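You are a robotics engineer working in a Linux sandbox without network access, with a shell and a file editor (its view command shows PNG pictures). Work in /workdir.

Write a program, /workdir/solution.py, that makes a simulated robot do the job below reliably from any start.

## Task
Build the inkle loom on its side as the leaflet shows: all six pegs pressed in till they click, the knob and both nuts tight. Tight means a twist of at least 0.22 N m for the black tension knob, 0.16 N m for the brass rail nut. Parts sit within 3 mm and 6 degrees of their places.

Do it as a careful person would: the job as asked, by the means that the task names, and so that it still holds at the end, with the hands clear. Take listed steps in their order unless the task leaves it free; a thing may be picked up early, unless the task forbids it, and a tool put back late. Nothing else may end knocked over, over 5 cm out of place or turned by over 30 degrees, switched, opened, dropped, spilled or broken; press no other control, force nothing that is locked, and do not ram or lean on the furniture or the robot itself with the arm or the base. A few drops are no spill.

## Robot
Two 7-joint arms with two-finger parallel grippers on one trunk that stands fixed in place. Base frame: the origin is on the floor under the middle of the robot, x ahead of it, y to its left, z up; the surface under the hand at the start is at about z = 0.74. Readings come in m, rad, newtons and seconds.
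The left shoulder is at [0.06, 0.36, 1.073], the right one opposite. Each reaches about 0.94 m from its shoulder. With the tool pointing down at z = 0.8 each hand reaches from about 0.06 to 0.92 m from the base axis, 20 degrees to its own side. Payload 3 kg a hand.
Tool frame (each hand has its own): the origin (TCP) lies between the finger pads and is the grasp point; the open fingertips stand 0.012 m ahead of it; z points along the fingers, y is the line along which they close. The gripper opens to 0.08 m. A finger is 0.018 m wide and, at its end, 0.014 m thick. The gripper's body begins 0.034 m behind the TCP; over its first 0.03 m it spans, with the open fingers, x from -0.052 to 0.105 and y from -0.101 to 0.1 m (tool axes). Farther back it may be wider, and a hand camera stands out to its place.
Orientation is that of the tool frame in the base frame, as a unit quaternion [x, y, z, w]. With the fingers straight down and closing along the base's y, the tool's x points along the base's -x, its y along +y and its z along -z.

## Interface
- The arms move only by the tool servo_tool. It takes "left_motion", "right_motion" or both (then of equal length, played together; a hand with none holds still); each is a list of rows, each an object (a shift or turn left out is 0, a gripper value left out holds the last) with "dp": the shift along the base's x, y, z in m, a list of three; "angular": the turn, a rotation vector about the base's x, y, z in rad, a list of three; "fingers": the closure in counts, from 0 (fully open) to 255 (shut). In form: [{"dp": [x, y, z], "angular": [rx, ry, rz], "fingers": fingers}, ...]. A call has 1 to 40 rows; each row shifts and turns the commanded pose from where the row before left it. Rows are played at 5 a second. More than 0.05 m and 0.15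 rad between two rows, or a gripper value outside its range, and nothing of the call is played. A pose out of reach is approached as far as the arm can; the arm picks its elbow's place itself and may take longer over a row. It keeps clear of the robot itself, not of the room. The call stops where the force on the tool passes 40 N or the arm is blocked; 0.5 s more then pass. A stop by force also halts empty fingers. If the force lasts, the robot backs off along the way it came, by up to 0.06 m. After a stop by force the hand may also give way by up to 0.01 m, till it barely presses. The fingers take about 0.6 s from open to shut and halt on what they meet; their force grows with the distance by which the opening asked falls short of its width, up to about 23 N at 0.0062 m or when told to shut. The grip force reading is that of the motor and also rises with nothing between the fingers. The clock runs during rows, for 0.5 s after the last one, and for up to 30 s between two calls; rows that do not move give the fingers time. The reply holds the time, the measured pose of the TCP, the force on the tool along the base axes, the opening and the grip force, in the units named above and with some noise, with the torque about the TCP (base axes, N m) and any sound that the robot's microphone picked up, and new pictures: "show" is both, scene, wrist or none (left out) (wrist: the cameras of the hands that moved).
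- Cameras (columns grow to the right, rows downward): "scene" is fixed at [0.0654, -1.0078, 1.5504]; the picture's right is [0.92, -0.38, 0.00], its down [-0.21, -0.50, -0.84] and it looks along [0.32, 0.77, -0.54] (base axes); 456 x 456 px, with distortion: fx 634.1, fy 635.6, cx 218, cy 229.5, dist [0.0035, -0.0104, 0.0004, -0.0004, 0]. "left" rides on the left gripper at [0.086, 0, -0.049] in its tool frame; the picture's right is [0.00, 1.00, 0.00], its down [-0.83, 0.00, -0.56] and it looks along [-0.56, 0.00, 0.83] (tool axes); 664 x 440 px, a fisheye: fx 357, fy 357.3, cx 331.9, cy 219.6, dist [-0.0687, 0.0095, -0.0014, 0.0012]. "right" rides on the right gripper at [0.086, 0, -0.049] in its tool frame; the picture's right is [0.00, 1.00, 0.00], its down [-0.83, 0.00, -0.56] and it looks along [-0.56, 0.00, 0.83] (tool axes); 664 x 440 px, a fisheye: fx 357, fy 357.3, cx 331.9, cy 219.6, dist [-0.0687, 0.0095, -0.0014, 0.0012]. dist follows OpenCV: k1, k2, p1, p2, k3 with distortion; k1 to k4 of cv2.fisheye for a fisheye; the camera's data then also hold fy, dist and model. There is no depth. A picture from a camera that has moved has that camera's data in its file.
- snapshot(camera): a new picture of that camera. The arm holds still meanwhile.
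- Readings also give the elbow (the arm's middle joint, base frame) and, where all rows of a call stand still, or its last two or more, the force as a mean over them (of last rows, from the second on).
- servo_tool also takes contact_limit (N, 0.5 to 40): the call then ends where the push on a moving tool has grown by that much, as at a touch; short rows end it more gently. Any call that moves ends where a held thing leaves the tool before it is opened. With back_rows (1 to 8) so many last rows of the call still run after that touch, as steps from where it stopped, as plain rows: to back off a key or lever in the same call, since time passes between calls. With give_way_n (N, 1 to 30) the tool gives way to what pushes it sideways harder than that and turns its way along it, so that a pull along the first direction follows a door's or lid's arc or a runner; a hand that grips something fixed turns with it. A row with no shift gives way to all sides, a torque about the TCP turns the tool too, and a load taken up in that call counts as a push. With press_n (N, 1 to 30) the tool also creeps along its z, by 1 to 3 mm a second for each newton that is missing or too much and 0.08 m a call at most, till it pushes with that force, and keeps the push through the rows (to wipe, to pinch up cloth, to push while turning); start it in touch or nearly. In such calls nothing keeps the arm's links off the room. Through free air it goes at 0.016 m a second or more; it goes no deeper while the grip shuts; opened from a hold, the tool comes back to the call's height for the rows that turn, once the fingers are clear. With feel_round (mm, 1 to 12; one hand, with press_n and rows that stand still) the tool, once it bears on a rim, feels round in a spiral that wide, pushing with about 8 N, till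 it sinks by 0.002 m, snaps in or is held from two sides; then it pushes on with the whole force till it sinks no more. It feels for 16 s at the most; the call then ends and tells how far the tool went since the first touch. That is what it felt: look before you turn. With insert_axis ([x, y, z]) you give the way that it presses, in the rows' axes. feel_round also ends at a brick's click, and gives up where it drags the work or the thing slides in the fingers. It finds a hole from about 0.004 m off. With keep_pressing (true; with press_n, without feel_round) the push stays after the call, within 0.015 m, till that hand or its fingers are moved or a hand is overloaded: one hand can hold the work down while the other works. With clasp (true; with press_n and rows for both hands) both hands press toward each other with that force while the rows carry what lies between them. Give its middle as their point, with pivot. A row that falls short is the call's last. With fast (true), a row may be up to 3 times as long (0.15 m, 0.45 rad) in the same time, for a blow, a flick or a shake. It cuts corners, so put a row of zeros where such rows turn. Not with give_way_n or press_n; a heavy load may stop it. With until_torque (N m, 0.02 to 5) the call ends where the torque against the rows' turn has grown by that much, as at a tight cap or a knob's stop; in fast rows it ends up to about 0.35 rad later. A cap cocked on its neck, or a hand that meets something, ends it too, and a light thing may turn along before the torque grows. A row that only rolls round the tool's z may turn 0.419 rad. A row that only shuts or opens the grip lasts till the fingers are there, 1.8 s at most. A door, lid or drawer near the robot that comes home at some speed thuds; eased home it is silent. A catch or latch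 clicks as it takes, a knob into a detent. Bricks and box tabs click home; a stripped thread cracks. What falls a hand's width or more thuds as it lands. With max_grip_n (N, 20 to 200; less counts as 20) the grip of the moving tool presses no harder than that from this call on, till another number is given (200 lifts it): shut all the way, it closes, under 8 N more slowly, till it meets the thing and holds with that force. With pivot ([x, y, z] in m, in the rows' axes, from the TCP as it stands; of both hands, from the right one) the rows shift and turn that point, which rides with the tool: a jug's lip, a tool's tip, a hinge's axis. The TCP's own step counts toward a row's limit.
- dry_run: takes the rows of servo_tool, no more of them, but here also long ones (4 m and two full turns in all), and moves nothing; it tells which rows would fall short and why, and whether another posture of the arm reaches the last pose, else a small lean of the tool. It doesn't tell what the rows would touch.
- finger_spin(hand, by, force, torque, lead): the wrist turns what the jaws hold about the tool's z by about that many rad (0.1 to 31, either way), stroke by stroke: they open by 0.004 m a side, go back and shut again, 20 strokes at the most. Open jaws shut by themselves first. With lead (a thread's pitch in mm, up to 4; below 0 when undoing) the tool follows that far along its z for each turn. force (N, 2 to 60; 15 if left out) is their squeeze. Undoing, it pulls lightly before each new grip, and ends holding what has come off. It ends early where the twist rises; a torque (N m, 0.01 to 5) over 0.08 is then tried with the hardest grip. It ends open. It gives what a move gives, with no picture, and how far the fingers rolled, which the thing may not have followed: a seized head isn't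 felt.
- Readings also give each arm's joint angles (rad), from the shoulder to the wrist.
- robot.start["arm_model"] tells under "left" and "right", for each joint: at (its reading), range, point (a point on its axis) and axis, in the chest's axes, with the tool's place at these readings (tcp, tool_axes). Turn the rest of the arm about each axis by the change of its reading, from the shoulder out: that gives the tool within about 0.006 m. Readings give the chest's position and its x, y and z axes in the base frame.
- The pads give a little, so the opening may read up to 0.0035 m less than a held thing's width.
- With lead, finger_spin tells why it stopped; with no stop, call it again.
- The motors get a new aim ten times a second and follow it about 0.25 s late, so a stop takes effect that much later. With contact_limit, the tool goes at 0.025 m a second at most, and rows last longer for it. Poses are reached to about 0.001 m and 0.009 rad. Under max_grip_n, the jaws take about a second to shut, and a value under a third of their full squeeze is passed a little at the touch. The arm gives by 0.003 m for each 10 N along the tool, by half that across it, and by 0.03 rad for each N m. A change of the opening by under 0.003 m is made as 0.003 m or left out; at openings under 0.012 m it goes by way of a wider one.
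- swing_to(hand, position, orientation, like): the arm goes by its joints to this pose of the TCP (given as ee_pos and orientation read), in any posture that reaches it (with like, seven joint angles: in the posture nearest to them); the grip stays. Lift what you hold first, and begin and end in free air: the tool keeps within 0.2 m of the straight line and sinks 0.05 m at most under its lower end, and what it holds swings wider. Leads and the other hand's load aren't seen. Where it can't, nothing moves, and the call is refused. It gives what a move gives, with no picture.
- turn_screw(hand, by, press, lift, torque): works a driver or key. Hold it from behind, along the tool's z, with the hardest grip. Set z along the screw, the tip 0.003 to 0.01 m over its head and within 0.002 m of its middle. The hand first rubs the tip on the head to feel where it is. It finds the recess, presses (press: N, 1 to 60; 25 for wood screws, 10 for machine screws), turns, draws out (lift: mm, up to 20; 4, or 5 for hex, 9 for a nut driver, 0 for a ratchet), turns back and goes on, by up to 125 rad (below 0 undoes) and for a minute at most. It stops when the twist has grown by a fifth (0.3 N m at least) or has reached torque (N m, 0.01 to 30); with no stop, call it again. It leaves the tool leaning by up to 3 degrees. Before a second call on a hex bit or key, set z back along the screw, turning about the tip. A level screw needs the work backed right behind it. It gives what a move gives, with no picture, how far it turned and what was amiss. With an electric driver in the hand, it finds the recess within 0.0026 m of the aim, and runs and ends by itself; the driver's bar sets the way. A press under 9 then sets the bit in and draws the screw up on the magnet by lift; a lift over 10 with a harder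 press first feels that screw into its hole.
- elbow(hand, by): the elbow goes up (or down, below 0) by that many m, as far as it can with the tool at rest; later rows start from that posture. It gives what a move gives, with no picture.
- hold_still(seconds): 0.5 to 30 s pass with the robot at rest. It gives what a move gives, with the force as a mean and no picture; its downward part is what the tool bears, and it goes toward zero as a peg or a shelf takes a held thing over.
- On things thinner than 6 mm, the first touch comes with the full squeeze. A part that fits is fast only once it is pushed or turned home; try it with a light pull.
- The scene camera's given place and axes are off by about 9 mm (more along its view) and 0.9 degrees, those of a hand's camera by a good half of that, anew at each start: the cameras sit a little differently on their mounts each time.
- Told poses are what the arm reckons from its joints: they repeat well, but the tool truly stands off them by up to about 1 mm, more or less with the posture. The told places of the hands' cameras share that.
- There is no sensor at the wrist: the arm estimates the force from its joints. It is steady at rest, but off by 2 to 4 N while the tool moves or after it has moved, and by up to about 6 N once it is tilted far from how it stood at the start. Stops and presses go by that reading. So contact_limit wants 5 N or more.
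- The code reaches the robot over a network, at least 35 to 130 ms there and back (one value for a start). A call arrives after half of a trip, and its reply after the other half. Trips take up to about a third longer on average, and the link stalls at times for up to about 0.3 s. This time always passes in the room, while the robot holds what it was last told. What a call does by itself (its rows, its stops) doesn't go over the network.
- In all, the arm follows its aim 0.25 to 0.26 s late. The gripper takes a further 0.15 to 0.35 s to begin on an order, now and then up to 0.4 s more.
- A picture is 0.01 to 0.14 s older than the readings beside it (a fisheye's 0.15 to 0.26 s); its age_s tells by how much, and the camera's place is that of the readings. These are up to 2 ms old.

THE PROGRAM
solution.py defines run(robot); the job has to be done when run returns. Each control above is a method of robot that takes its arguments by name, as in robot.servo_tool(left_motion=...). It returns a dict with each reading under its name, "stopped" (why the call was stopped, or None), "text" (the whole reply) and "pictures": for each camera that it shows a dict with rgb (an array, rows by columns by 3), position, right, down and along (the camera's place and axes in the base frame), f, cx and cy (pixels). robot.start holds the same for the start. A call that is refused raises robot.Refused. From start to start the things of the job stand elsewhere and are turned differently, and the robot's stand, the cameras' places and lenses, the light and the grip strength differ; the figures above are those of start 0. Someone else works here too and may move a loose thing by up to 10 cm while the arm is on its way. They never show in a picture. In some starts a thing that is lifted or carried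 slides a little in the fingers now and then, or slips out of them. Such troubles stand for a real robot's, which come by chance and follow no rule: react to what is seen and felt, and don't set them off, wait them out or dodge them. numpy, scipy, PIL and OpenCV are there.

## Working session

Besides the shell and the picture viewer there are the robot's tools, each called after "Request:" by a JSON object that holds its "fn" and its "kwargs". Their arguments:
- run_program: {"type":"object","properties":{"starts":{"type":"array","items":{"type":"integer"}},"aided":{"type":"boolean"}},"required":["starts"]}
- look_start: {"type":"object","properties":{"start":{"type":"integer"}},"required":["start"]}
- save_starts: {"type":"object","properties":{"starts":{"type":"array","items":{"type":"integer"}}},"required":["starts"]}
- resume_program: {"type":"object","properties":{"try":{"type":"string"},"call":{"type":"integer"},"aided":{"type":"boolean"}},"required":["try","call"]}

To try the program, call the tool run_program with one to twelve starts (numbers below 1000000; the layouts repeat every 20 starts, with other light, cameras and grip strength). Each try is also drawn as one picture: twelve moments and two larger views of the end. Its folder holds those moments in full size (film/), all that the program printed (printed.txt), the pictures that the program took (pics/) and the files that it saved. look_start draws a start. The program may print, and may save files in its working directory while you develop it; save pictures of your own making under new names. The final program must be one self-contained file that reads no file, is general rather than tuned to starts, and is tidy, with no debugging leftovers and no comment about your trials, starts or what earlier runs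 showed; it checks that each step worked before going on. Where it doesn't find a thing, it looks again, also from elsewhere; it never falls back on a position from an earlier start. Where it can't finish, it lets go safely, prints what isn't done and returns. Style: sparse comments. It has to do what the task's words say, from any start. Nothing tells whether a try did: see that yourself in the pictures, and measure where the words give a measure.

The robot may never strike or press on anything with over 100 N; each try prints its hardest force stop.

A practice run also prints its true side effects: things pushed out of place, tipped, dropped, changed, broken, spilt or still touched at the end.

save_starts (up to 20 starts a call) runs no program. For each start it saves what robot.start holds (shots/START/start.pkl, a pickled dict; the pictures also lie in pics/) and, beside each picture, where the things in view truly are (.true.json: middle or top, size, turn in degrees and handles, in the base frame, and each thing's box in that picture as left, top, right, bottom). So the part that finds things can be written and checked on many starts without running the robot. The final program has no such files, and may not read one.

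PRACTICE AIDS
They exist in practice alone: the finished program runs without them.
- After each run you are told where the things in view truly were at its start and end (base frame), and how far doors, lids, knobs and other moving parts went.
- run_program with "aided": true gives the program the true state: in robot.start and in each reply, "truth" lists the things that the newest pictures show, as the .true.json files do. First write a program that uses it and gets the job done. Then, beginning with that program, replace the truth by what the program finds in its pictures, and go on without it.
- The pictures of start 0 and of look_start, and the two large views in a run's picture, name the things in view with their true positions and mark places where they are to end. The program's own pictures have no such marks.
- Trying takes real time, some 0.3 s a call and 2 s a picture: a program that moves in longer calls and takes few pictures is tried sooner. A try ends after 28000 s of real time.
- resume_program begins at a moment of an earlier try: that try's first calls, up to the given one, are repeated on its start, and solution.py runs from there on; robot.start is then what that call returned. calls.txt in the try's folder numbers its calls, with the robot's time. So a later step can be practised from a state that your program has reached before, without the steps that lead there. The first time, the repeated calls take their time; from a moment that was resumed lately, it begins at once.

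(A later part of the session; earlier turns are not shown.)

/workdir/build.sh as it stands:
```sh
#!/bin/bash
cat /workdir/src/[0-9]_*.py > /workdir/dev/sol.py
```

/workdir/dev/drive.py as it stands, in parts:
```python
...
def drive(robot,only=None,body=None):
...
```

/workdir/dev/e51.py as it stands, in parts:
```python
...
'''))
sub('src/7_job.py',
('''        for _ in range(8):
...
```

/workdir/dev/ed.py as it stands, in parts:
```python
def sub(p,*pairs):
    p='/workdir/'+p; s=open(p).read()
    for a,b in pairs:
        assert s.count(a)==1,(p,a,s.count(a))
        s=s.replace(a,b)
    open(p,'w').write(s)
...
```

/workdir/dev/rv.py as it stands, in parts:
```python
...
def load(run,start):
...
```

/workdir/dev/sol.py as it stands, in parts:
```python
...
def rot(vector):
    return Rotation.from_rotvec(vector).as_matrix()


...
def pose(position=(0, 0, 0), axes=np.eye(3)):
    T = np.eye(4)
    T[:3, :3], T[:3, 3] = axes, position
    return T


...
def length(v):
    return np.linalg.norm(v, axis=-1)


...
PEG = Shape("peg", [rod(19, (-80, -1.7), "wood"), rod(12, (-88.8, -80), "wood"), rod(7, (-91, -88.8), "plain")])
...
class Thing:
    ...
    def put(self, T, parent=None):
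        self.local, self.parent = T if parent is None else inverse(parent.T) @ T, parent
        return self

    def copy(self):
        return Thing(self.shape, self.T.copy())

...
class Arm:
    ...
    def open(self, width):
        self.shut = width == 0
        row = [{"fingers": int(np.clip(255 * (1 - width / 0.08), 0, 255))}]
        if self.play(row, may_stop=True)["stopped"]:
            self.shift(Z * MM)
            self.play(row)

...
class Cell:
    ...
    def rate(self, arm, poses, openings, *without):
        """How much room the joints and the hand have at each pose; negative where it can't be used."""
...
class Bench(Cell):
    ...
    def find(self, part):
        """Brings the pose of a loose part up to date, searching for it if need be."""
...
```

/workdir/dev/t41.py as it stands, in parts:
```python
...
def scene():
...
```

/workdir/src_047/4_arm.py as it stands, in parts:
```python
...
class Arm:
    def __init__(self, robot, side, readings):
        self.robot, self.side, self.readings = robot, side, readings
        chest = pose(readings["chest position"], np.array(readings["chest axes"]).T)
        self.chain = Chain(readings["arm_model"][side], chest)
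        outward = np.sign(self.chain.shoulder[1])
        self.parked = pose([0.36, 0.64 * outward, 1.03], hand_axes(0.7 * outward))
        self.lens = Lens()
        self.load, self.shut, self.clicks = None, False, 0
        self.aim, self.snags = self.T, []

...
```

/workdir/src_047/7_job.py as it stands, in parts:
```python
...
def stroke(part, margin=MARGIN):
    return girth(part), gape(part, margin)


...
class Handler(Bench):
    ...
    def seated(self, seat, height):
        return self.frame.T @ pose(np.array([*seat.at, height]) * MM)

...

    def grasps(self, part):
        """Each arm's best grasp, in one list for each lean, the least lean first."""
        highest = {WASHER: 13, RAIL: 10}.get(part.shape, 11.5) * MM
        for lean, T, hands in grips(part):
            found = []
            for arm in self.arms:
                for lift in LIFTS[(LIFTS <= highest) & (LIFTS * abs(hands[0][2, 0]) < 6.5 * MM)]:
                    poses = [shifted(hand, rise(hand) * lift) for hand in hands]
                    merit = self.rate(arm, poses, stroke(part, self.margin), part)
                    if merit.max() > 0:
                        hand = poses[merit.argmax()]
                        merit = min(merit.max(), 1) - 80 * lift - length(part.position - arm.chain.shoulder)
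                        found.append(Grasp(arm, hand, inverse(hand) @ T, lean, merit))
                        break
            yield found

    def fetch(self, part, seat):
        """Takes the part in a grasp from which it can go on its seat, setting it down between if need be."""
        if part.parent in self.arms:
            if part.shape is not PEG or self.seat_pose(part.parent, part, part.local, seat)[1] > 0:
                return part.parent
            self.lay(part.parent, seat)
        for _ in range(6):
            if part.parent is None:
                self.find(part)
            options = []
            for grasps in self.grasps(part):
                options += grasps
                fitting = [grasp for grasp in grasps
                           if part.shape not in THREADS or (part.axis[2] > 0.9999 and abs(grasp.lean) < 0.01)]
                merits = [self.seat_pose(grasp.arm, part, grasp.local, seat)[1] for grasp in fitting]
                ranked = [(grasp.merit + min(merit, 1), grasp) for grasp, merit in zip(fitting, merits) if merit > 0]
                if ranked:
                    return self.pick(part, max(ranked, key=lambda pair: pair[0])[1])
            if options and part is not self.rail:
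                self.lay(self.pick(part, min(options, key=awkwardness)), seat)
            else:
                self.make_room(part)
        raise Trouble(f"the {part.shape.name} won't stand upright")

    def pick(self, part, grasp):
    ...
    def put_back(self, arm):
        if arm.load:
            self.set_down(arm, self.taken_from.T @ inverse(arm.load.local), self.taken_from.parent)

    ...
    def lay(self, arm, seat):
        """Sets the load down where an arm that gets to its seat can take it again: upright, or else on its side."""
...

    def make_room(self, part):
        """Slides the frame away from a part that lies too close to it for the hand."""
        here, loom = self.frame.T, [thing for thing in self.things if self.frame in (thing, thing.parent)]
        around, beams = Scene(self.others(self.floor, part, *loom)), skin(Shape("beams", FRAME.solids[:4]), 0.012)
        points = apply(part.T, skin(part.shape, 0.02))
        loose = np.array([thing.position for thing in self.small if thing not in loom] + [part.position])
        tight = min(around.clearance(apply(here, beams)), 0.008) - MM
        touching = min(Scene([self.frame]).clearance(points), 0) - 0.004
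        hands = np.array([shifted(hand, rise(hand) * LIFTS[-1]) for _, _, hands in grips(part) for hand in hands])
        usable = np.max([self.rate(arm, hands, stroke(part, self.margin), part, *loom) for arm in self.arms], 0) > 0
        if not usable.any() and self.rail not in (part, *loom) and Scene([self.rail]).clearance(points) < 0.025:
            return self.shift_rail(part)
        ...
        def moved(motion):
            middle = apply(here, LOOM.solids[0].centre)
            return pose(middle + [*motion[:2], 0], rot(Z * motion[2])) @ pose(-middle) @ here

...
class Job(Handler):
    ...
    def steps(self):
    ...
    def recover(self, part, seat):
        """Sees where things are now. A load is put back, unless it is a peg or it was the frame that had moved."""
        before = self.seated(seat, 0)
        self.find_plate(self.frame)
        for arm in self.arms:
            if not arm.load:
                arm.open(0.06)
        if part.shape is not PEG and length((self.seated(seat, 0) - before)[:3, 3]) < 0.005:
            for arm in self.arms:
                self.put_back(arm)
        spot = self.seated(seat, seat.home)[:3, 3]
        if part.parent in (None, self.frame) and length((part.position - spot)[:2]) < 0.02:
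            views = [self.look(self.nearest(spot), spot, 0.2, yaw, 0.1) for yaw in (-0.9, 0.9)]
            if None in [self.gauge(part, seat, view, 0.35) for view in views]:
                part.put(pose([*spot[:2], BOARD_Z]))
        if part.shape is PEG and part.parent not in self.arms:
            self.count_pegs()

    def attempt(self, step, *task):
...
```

```bash
cd /workdir/dev; cat > e52.py <<'EOF'
from ed import *
sub('src/7_job.py',
('''    def grasps(self, part):
''','''    def grasps(self, part, *without):
'''),
('''                    merit = self.rate(arm, poses, stroke(part, self.margin), part)
''','''                    merit = self.rate(arm, poses, stroke(part, self.margin), part, *without)
'''),
('''            else:
                self.make_room(part)
''','''            elif not self.clear_beside(part, seat):
                self.make_room(part)
'''),
('''    def make_room(self, part):
        """Slides the frame away from a part that lies too close to it for the hand."""
        here, loom = self.frame.T, [thing for thing in self.things if self.frame in (thing, thing.parent)]
''','''    def loom(self):
        return [thing for thing in self.things if self.frame in (thing, thing.parent)]

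    def hindrance(self, part):
        """The loose neighbour, if any, that keeps the hand from the part."""
        loose = [thing for thing in self.small if thing.parent is None]
        loose += [peg for peg in self.pegs if peg.parent is self.holder and part.shape is PEG]
        near = [thing for thing in loose if thing is not part and length(thing.position - part.position) < 0.14]
        near.sort(key=lambda thing: length(thing.position - part.position))
        for ignored, count in product(([], self.loom()), range(len(near) + 1)) if near else ():
            if any(self.grasps(part, *ignored, *near[:count])):
                return near[count - 1] if count else None

    def clear_beside(self, part, seat):
        """Sets a neighbour that is in the way aside or, if the two are alike, lets it go first."""
        other = self.hindrance(part)
        if other is None:
            return False
        if other.shape is part.shape:
            part.local, part.parent, other.local, other.parent = other.local, other.parent, part.local, part.parent
            return True
        self.find(other)
        options = list(chain(*self.grasps(other)))
        if options:
            self.lay(self.pick(other, min(options, key=awkwardness)), seat)
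        return bool(options)

    def make_room(self, part):
        """Slides the frame away from a part that lies too close to it for the hand."""
        here, loom = self.frame.T, self.loom()
'''),
('''        """Sees where things are now. A load is put back, unless it is a peg or it was the frame that had moved."""
''','''        """Sees where things are now. Loads are put back, but a peg is kept, and so is a part whose seat has moved."""
'''),
('''        for arm in self.arms:
            if not arm.load:
                arm.open(0.06)
        if part.shape is not PEG and length((self.seated(seat, 0) - before)[:3, 3]) < 0.005:
            for arm in self.arms:
                self.put_back(arm)
''','''        keep = part.shape is PEG or length((self.seated(seat, 0) - before)[:3, 3]) > 0.005
        for arm in self.arms:
            if not arm.load:
                arm.open(0.06)
            elif not (keep and arm.load is part):
                self.put_back(arm)
'''))
EOF
python e52.py; cd ..; ./build.sh; awk 'length>120' dev/sol.py; sed -n 60,200p dev/drive.py; cat > dev/t42.py <<'EOF'
from t41 import *
import time
j=scene(); j.washer.put(pose([0.432,-0.288,0.756],rot(X*0.3)))
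t=time.time(); h=j.hindrance(j.washer); print(h and h.shape.name,time.time()-t)
G=list(chain(*j.grasps(j.sleeve))); g=min(G,key=awkwardness); print(g.arm.side,g.lean,g.hand[:3,3])
j.taken_from=j.sleeve.copy(); g.arm.load=j.sleeve; j.sleeve.local,j.sleeve.parent=g.local,g.arm
def sd(arm,goal,parent=None):
    p=arm.load; arm.load=None; p.put(goal@p.local); print('laid at',p.position,p.axis)
j.set_down=sd
j.lay(g.arm,j.steps()[6][2])
print(len(list(chain(*j.grasps(j.washer)))), len(list(chain(*j.grasps(j.sleeve)))))
EOF
cd dev; time python t42.py
```

```text
            raise
        finally: S['depth']-=1; S['loud']=was
    setattr(cls,name,f)
def spy_fit(name):
    orig=getattr(sol,name)
    def f(thing,*a,**k):
        if S.get('infit'): return orig(thing,*a,**k)
        S['infit']=1; before=None if name=='recognise' else thing.T.copy()
        try: r=orig(thing,*a,**k)
        finally: S['infit']=0
        if name=='recognise': log(' '*S['depth']+'recognise',thing.name,'q%.2f'%r[1],r[0].position*1000,err(r[0]))
        elif length(thing.position-before[:3,3])<1e-6: log(' '*S['depth']+'q',thing.shape.name,'%.2f'%r)
        else: log(' '*S['depth']+name,thing.shape.name,'q%.2f'%r,'moved',(thing.position-before[:3,3])*1000,'turn',np.degrees(rotvec(thing.T[:3,:3]@before[:3,:3].T)) if name=='fit' else np.degrees(thing.axis[:2]),err(thing),'p%d'%S['pic'])
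        return r
    setattr(sol,name,f)
for n in ('fit','fit_best','recognise'): spy_fit(n)
for n in 'survey calibrate match find_plate examine find fetch pick lay set_down engage gauge straddle press_in slip_on screw_on recover fetch_rail mount_rail find_rail shift_rail count_pegs engage_rail tighten make_room slide sight_peg'.split(): spy_on(Job,n)
spy_on(Arm,'press',True); spy_on(Arm,'swing')
cross0=Cell.cross
def cross(self,arm,goal):
    cross0(self,arm,goal); q=arm.read('joint angles'); d=q-arm.chain.solve([arm.T])[0][0]
    gap=self.obstacles().distances(arm.chain.forearm(q[None])[:,0]).min()
    if abs(d).max()>0.6 or gap<0.085: log(' '*S['depth']+'posture',arm.side,q,'off',d,'gap %.3f'%gap)
Cell.cross=cross
VIEWS=[]
snap0=Cell.snap
def snap(self,arm):
    v=snap0(self,arm)
    VIEWS.append(dict(n=S['pic'],picture=dict(S['picture'],rgb=cv2.imencode('.png',S['picture']['rgb'])[1]),T=v.fingers.T,opening=arm.opening,side=arm.side,truth=S['truth'],things=[(t.shape.name,t.T.copy(),t is arm.load) for t in self.things]))
    return v
Cell.snap=snap
def stress(job,chance):
    rng=np.random.RandomState(int(job.robot.start['pictures']['left']['rgb'].sum())%100000); sol.TRIES=4
    approach0=Job.approach; done=set()
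    def approach(self,arm,seat):
        if seat not in done and rng.rand()<chance[arm.load.shape.name]: S['drop']=rng.randint(8,40)
        done.add(seat)
        try: approach0(self,arm,seat)
        finally: S['drop']=None
    Job.approach=approach
    job.attempt(job.survey); job.steps()
    for step,part,seat in job.steps():
        try: job.attempt(step,part,seat); part.put(job.seated(seat,seat.home),job.frame)
        except job.mishaps as e:
            print('GAVE UP',part.shape.name,e); log('GAVE UP',part.shape.name,e)
            for arm in job.arms:
                with suppress(*job.mishaps): job.put_back(arm)
            if part.shape is PEG: break
    for arm in job.arms: job.park(arm)
def drive(robot,only=None,body=None):
    t0=time.time(); job=S['job']=Job(Spy(robot))
    if only:
        steps0=job.steps; job.steps=lambda:[steps0()[k] for k in only]
    try: (body or Job.build)(job)
    except Trouble as e: log('FAILED',e); print('FAILED')
    except Exception: log(traceback.format_exc()); print(traceback.format_exc()[-300:])
    pickle.dump(dict(views=VIEWS,lens={a.side:(a.lens.error,a.lens.grey) for a in job.arms}),open('views.pkl','wb'))
    log('END real %d s cpu %d s calls %d pics %d'%(time.time()-t0,time.process_time(),S['n'],S['pic']))
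sleeve 4.310872554779053
right 0.0 [ 0.487 -0.285  0.814]
laid at [ 0.585 -0.253  0.788] [0. 0. 1.]
1 15
real	0m13.650s
user	0m12.920s
sys	0m0.927s
```

```bash
cd /workdir; sed -i "s/shift_rail count_pegs/shift_rail clear_beside count_pegs/" dev/drive.py; sed -n '479,502p' runs/047_start2019/calls.txt | tr '\n' ';'; cat > solution.py <<'EOF'
import sys; sys.path.insert(0,'/workdir/dev')
from drive import *
def run(robot):
    if 'arm_model' not in robot.start: robot.start['arm_model']=pickle.load(open('/workdir/shots/19/start.pkl','rb'))['arm_model']
    def body(job):
        def seated():
            for step,p,seat in job.steps()[:6]: p.put(job.seated(seat,seat.home),job.frame)
        job.count_pegs=seated
        for arm in job.arms: arm.open(0.06)
        job.attempt(job.survey)
        for step,p,seat in job.steps()[6:8]:
            job.attempt(step,p,seat); p.put(job.seated(seat,seat.home),job.frame); print('done',p.shape.name)
    drive(robot,body=body)
EOF
```

```text
479 540.0 s snapshot;480 547.8 s servo_tool;481 548.8 s servo_tool;482 548.9 s dry_run;483 553.4 s servo_tool;484 554.2 s servo_tool;485 554.3 s dry_run;486 557.8 s servo_tool;487 558.7 s servo_tool;488 559.8 s hold_still;489 559.8 s snapshot;490 562.0 s servo_tool;491 563.2 s servo_tool;492 563.3 s dry_run;493 567.2 s servo_tool;494 568.9 s servo_tool;495 570.4 s swing_to;496 571.7 s swing_to;497 573.0 s swing_to;498 574.3 s swing_to;499 575.6 s servo_tool;500 576.7 s hold_still;501 576.7 s snapshot;502 579.0 s servo_tool;
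```

Request:
{"fn": "resume_program", "kwargs": {"try": "047_start2019", "call": 500, "aided": true}}

```text
start 2019: the program ran to its end; ended at 1101 s after 388 calls; force stops 0; side effects: none; picture: runs/048_start2019/film.png
truly, at the start (base frame, m): loom frame middle [0.521, -0.023, 0.812], turned -90.0 degrees; steel loom washer middle [0.425, -0.273, 0.758], turned -90.0 degrees; dark tension sleeve middle [0.487, -0.285, 0.785], turned -76.0 degrees; dark side rail middle [0.361, -0.047, 0.763], turned 81.0 degrees; warp peg middle [0.435, 0.302, 0.801], turned -90.0 degrees; warp peg middle [0.435, 0.247, 0.801], turned -90.0 degrees; warp peg middle [0.495, 0.302, 0.801], turned -90.0 degrees; warp peg middle [0.495, 0.247, 0.801], turned -90.0 degrees; warp peg middle [0.555, 0.302, 0.801], turned -90.0 degrees; warp peg middle [0.555, 0.247, 0.801], turned -90.0 degrees; black tension knob middle [0.596, -0.417, 0.748], turned -179.0 degrees; brass rail nut middle [0.416, -0.426, 0.748], turned -146.0 degrees; brass rail nut middle [0.576, -0.356, 0.758], turned -154.0 degrees; warp peg holder middle [0.495, 0.274, 0.759], turned -90.0 degrees; loom leaflet middle [0.806, -0.146, 0.873], turned -82.0 degrees; green project board middle [0.485, -0.023, 0.748], turned -90.0 degrees
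truly, at the end (base frame, m): loom frame middle [0.519, 0.019, 0.812], turned -94.0 degrees; steel loom washer middle [0.569, 0.141, 0.77], turned -64.0 degrees; dark tension sleeve middle [0.568, 0.141, 0.807], turned 179.0 degrees; dark side rail middle [0.361, -0.047, 0.763], turned 81.0 degrees; warp peg middle [0.595, 0.049, 0.803], turned -94.0 degrees; warp peg middle [0.584, -0.116, 0.803], turned -95.0 degrees; warp peg middle [0.532, 0.053, 0.803], turned -112.0 degrees; warp peg middle [0.521, -0.112, 0.803], turned -94.0 degrees; warp peg middle [0.451, 0.058, 0.803], turned -109.0 degrees; warp peg middle [0.444, -0.041, 0.803], turned -94.0 degrees; black tension knob middle [0.596, -0.417, 0.748], turned -179.0 degrees; brass rail nut middle [0.416, -0.426, 0.748], turned -146.0 degrees; brass rail nut middle [0.576, -0.356, 0.758], turned -154.0 degrees; warp peg holder middle [0.495, 0.275, 0.759], turned -90.0 degrees; green project board middle [0.485, -0.023, 0.748], turned -90.0 degrees; swift arm middle [0.58, 0.692, 0.748], turned -90.0 degrees
Trying again, as the fingers can't get at the washer.
Trying again, as the fingers can't get at the washer.
done washer
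done sleeve
```

```bash
cd /workdir; cp solution.py dev/probe_washer.py; cp dev/final_047.py solution.py; sed -n '/^slip_on washer/,$p' runs/048_start2019/log.txt | cut -c1-190 | head -120
```

```text
slip_on washer (-125, 113) [#79 p13 t659]
 fetch washer (-125, 113) [#79 p13 t659]
  find washer [#79 p13 t659]
   examine washer [#79 p13 t659]
    posture right [-0.4 -0.1  0.7  2.8  0.2  0.4  1.1] off [-0.6 -0.   0.7 -0.   0.2  0.  -0.1] gap 0.243
    recognise washer q0.59 [ 430.8 -288.   755.9] err[-1.2 -0.  -0.1] tilt 19.3/18
    recognise sleeve q0.68 [ 485.7 -285.9  784.1] err[-1.3 -0.9 -0.9] tilt 0.0/0
    recognise nut q0.52 [ 413.1 -424.7  747.4] err[-2.9  1.3  2.4] tilt 180.0/180
    -> True
  clear_beside washer (-125, 113) [#99 p16 t684]
   find sleeve [#99 p16 t684]
    examine sleeve [#99 p16 t684]
     posture right [-0.8 -0.3  1.2  2.8  0.2  0.4  1. ] off [-1.1 -0.2  1.2  0.   0.6 -0.  -0.4] gap 0.239
     posture right [-0.6  0.4  0.8  2.1 -0.3  1.3  0.2] off [-0.8  0.1  0.9 -0.  -0.3  0.   0.2] gap 0.269
     posture right [-0.8 -0.2  1.   2.7  0.7  0.5 -1.6] off [-0.9 -0.1  1.  -0.   0.3  0.1 -0.2] gap 0.255
     recognise sleeve q0.68 [ 485.5 -285.7  784. ] err[-1.5 -0.7 -1. ] tilt 0.0/0
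     recognise washer q0.60 [ 430.7 -287.5  756. ] err[-1.3  0.5 -0. ] tilt 20.4/18
     recognise nut q0.66 [ 573.5 -357.1  761.2] err[-2.5 -1.1  0.2] tilt 0.0/0
     -> True
   pick sleeve right yaw2.88 pitch0.00 lean0.00 local[ 0. -0. 29.] m0.16 [#117 p19 t712]
    posture right [-0.9 -0.   1.   2.7  0.3  0.5 -1.4] off [-1. -0.  1. -0.  0.  0. -0.] gap 0.237
    posture right [-0.8  0.1  1.   2.6 -0.2  0.5 -2.6] off [-1.   0.   1.  -0.  -0.2  0.   0.1] gap 0.223
    fit sleeve q0.77 moved [ 0.1  0.9 -0.7] turn [0. 0. 0.] err[-1.3  0.2 -1.3] tilt 0.0/0 p21
    q sleeve 0.80
    q sleeve 0.75
     #133 servo_tool right [ 485.4 -285.   813.1] F [-0.5, 2.0, -0.4] Tz 0.07 w 0.0272 
   lay right (-125, 113) [#134 p21 t737]
    set_down right [#134 p21 t737]
     posture right [-0.5  0.5  0.7  2.2 -0.6  0.6 -0.4] off [-0.7  0.1  0.7 -0.  -0.6  0.1  0.4] gap 0.183
      #146 servo_tool right [ 603.1 -252.9  813.6] F [-1.1, 2.4, -0.7] Tz 0.05 w 0.0272 stopped in row 7 (right hand): touch
      #147 servo_tool right [ 603.2 -252.9  813.6] F [-0.8, 1.9, -0.5] Tz 0.04 w 0.0272 stopped in row 1 (right hand): touch
   -> True
  find washer [#150 p21 t760]
   examine washer [#150 p21 t760]
    posture right [-0.6 -0.2  0.9  2.8  0.3  0.4  1. ] off [-0.8 -0.1  0.9 -0.   0.3  0.  -0.2] gap 0.240
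    posture right [-0.5  0.3  0.7  2.3 -0.2  1.1  0.1] off [-0.7  0.1  0.7 -0.  -0.2  0.   0.1] gap 0.229
    recognise washer q0.60 [ 430.8 -288.2  756. ] err[-1.2 -0.2  0. ] tilt 19.4/18
    recognise nut q0.40 [ 413.6 -424.2  749.4] err[-4.4  1.2 -0.8] tilt 43.6/180
    -> True
  clear_beside washer (-125, 113) [#168 p24 t780]
   -> False
  make_room washer [#168 p24 t780]
   slide [#168 p24 t780]
    fit frame q0.69 moved [0.2 0.2 0.1] turn [-0. -0. -0.] err[ 0.1  1.  -0.4] tilt 0.0/0 p25
    fit frame q0.78 moved [-0.3 -0.8 -0.5] turn [-0.  -0.  -0.7] err[-0.2 -0.7 -0.8] tilt 0.0/0 p26
     #193 servo_tool left [448.5 138.6 843.6] F [1.3, -1.0, -0.2] Tz 0.0 w 0.0188 
     #194 servo_tool right [ 447.9 -182.1  843.4] F [0.0, 2.0, -0.3] Tz -0.07 w 0.0188 
    find_plate frame [#197 p26 t844]
     match frame [#207 p27 t859]
      fit frame q0.57 moved [ 2.5 -2.1  0.1] turn [ 0.  -0.   1.5] err[-0.8 -1.7 -0.4] tilt 0.0/0 p27
      -> True
  find washer [#207 p27 t859]
   examine washer [#207 p27 t859]
    recognise washer q0.62 [ 430.9 -287.9  755.7] err[-1.1  0.1 -0.3] tilt 17.0/18
    recognise nut q0.49 [ 413.  -423.9  748.4] err[-3.   2.1  3.4] tilt 180.0/180
    -> True
  clear_beside washer (-125, 113) [#224 p30 t878]
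   -> False
  make_room washer [#224 p30 t878]
   TROUBLE the fingers can't get at the washer [#224 p30]
recover washer (-125, 113) [#224 p30 t878]
 find_plate frame [#224 p30 t878]
  posture right [0.  0.1 0.6 2.  0.2 1.5 0.6] off [-0.6  0.   0.6  0.  -0.  -0.   0. ] gap 0.412
  match frame [#230 p31 t903]
   fit frame q0.57 moved [ 2.5 -2.1  0.1] turn [ 0.  -0.   1.5] err[-0.7 -1.7 -0.4] tilt 0.0/0 p31
   -> True
slip_on washer (-125, 113) [#232 p31 t906]
 fetch washer (-125, 113) [#232 p31 t906]
  find washer [#232 p31 t906]
   examine washer [#232 p31 t906]
    recognise washer q0.60 [ 430.9 -287.8  755.7] err[-1.1  0.2 -0.3] tilt 17.7/18
    recognise nut q0.53 [ 413.2 -425.   746.8] err[-2.8  1.   1.8] tilt 180.0/180
    -> True
  clear_beside washer (-125, 113) [#249 p34 t923]
   -> False
  make_room washer [#249 p34 t923]
   TROUBLE the fingers can't get at the washer [#249 p34]
recover washer (-125, 113) [#249 p34 t923]
 find_plate frame [#249 p34 t923]
  posture right [-0.   0.1  0.7  2.   0.2  1.5  0.6] off [-0.6  0.   0.7  0.  -0.1 -0.   0. ] gap 0.412
  match frame [#255 p35 t948]
   fit frame q0.57 moved [-0.5 -2.   0.1] turn [ 0.  -0.   1.4] err[-0.7 -1.6 -0.4] tilt 0.0/0 p35
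   -> True
slip_on washer (-125, 113) [#257 p35 t951]
 fetch washer (-125, 113) [#257 p35 t951]
  find washer [#257 p35 t951]
   examine washer [#257 p35 t951]
    posture right [-0.3 -0.1  0.6  2.8  0.1  0.4  1.2] off [-0.6 -0.   0.6 -0.   0.2  0.  -0.1] gap 0.245
    recognise washer q0.60 [ 430.9 -288.   756. ] err[-1.1 -0.   0. ] tilt 20.7/18
    recognise nut q0.52 [ 413.2 -424.8  747.2] err[-2.8  1.2  2.2] tilt 180.0/180
    -> True
  pick washer right yaw-1.34 pitch0.36 lean-0.00 local[-4.6  0.  12.2] m-0.59 [#274 p38 t968]
   posture right [-0.4 -0.2  0.6  2.8  0.2  0.6 -0.2] off [-0.6 -0.   0.6 -0.   0.2  0.  -0.1] gap 0.257
   fit washer q0.62 moved [-0.1 -0.3 -0.8] turn [-0.9 -1.6 -0.5] err[-1.3 -0.3 -0.4] tilt 19.5/18 p40
   q washer 0.66
   q washer 0.59
    #296 servo_tool right [ 430.7 -288.   768.7] F [-0.5, 1.6, -0.1] Tz -0.07 w 0.0397 stopped in row 12 (right hand): touch
    #297 servo_tool right [ 431.6 -288.4  767.4] F [2.3, 0.8, -0.3] Tz 0.04 w 0.0401 stopped in row 3 (right hand): touch
    #302 servo_tool right [ 429.1 -288.7  768.3] F [2.0, 1.5, 1.1] Tz 0.1 w 0.0302 
 engage right (-125, 113) [#303 p40 t1003]
  fit_best washer q0.33 moved [-0.2  0.1 -1.2] turn [0.7 1. ] err[ 1.8 -0.9 -1.4] tilt 1.2/2 p41
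  fit frame q0.76 moved [-2.   2.2 -0.1] turn [ 0.  -0.  -0.1] err[-2.7  0.4 -0.5] tilt 0.0/0 p41
   #311 servo_tool right [566.4 141.7 868.4] F [-1.3, 2.3, -0.5] Tz 0.11 w 0.0302 stopped in row 5 (right hand): touch
   #312 servo_tool right [566.4 141.7 868.1] F [-2.7, 2.8, -1.7] Tz 0.09 w 0.0302 stopped in row 3 (right hand): touch
  fit frame q0.77 moved [ 0.2 -0.2 -0.2] turn [ 0. -0. -0.] err[-2.5  0.2 -0.7] tilt 0.0/0 p42
  fit_best washer q0.29 moved [-0.5 -0.1 -1.5] turn [1.1 0.2] err[ 1.  -1.  -1.4] tilt 1.1/5 p42
  fit frame q0.78 moved [ 0. -0. -0.] turn [ 0. -0. -0.] err[-2.5  0.2 -0.7] tilt 0.0/0 p42
   #322 servo_tool right [567.4 140.8 866.1] F [0.9, 0.7, -1.4] Tz 0.17 w 0.0302 stopped in row 6 (right hand): touch
 gauge washer (-125, 113) [#328 p43 t1031]
  fit frame q0.75 moved [-0.7  0.3 -0. ] turn [ 0.  -0.   0.3] err[-2.2 -0.1 -0.8] tilt 0.0/0 p43
  fit_best washer q0.67 moved [122.6 116.6   0.9] turn [ 0.7 -0.2] err[-0.5 -0.2 -0.4] tilt 0.7/0 p43
  -> -0.625
slip_on sleeve (-125, 113) [#328 p43 t1031]
 fetch sleeve (-125, 113) [#328 p43 t1031]
  find sleeve [#328 p43 t1031]
   examine sleeve [#328 p43 t1031]
    posture right [-0.6  0.2  0.7  2.4  0.   0.5 -1.1] off [-0.7  0.1  0.7  0.  -0.3 -0.   0.2] gap 0.265
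    recognise sleeve q0.72 [ 602.2 -255.1  784.4] err[-0.8 -0.1 -0.6] tilt 0.0/0
    recognise nut q0.76 [ 574.1 -355.8  761.1] err[-1.9  0.2  0.1] tilt 0.0/0
    -> True
```

```bash
cd /workdir; ./build.sh; awk 'length>120' dev/sol.py; cp dev/sol.py solution.py; cp solution.py dev/final_049.py; cp -r src src_049; diff dev/final_047.py solution.py | grep -c '^[<>]'; python -c "import solution"; rm -rf __pycache__
```

```text
41
```

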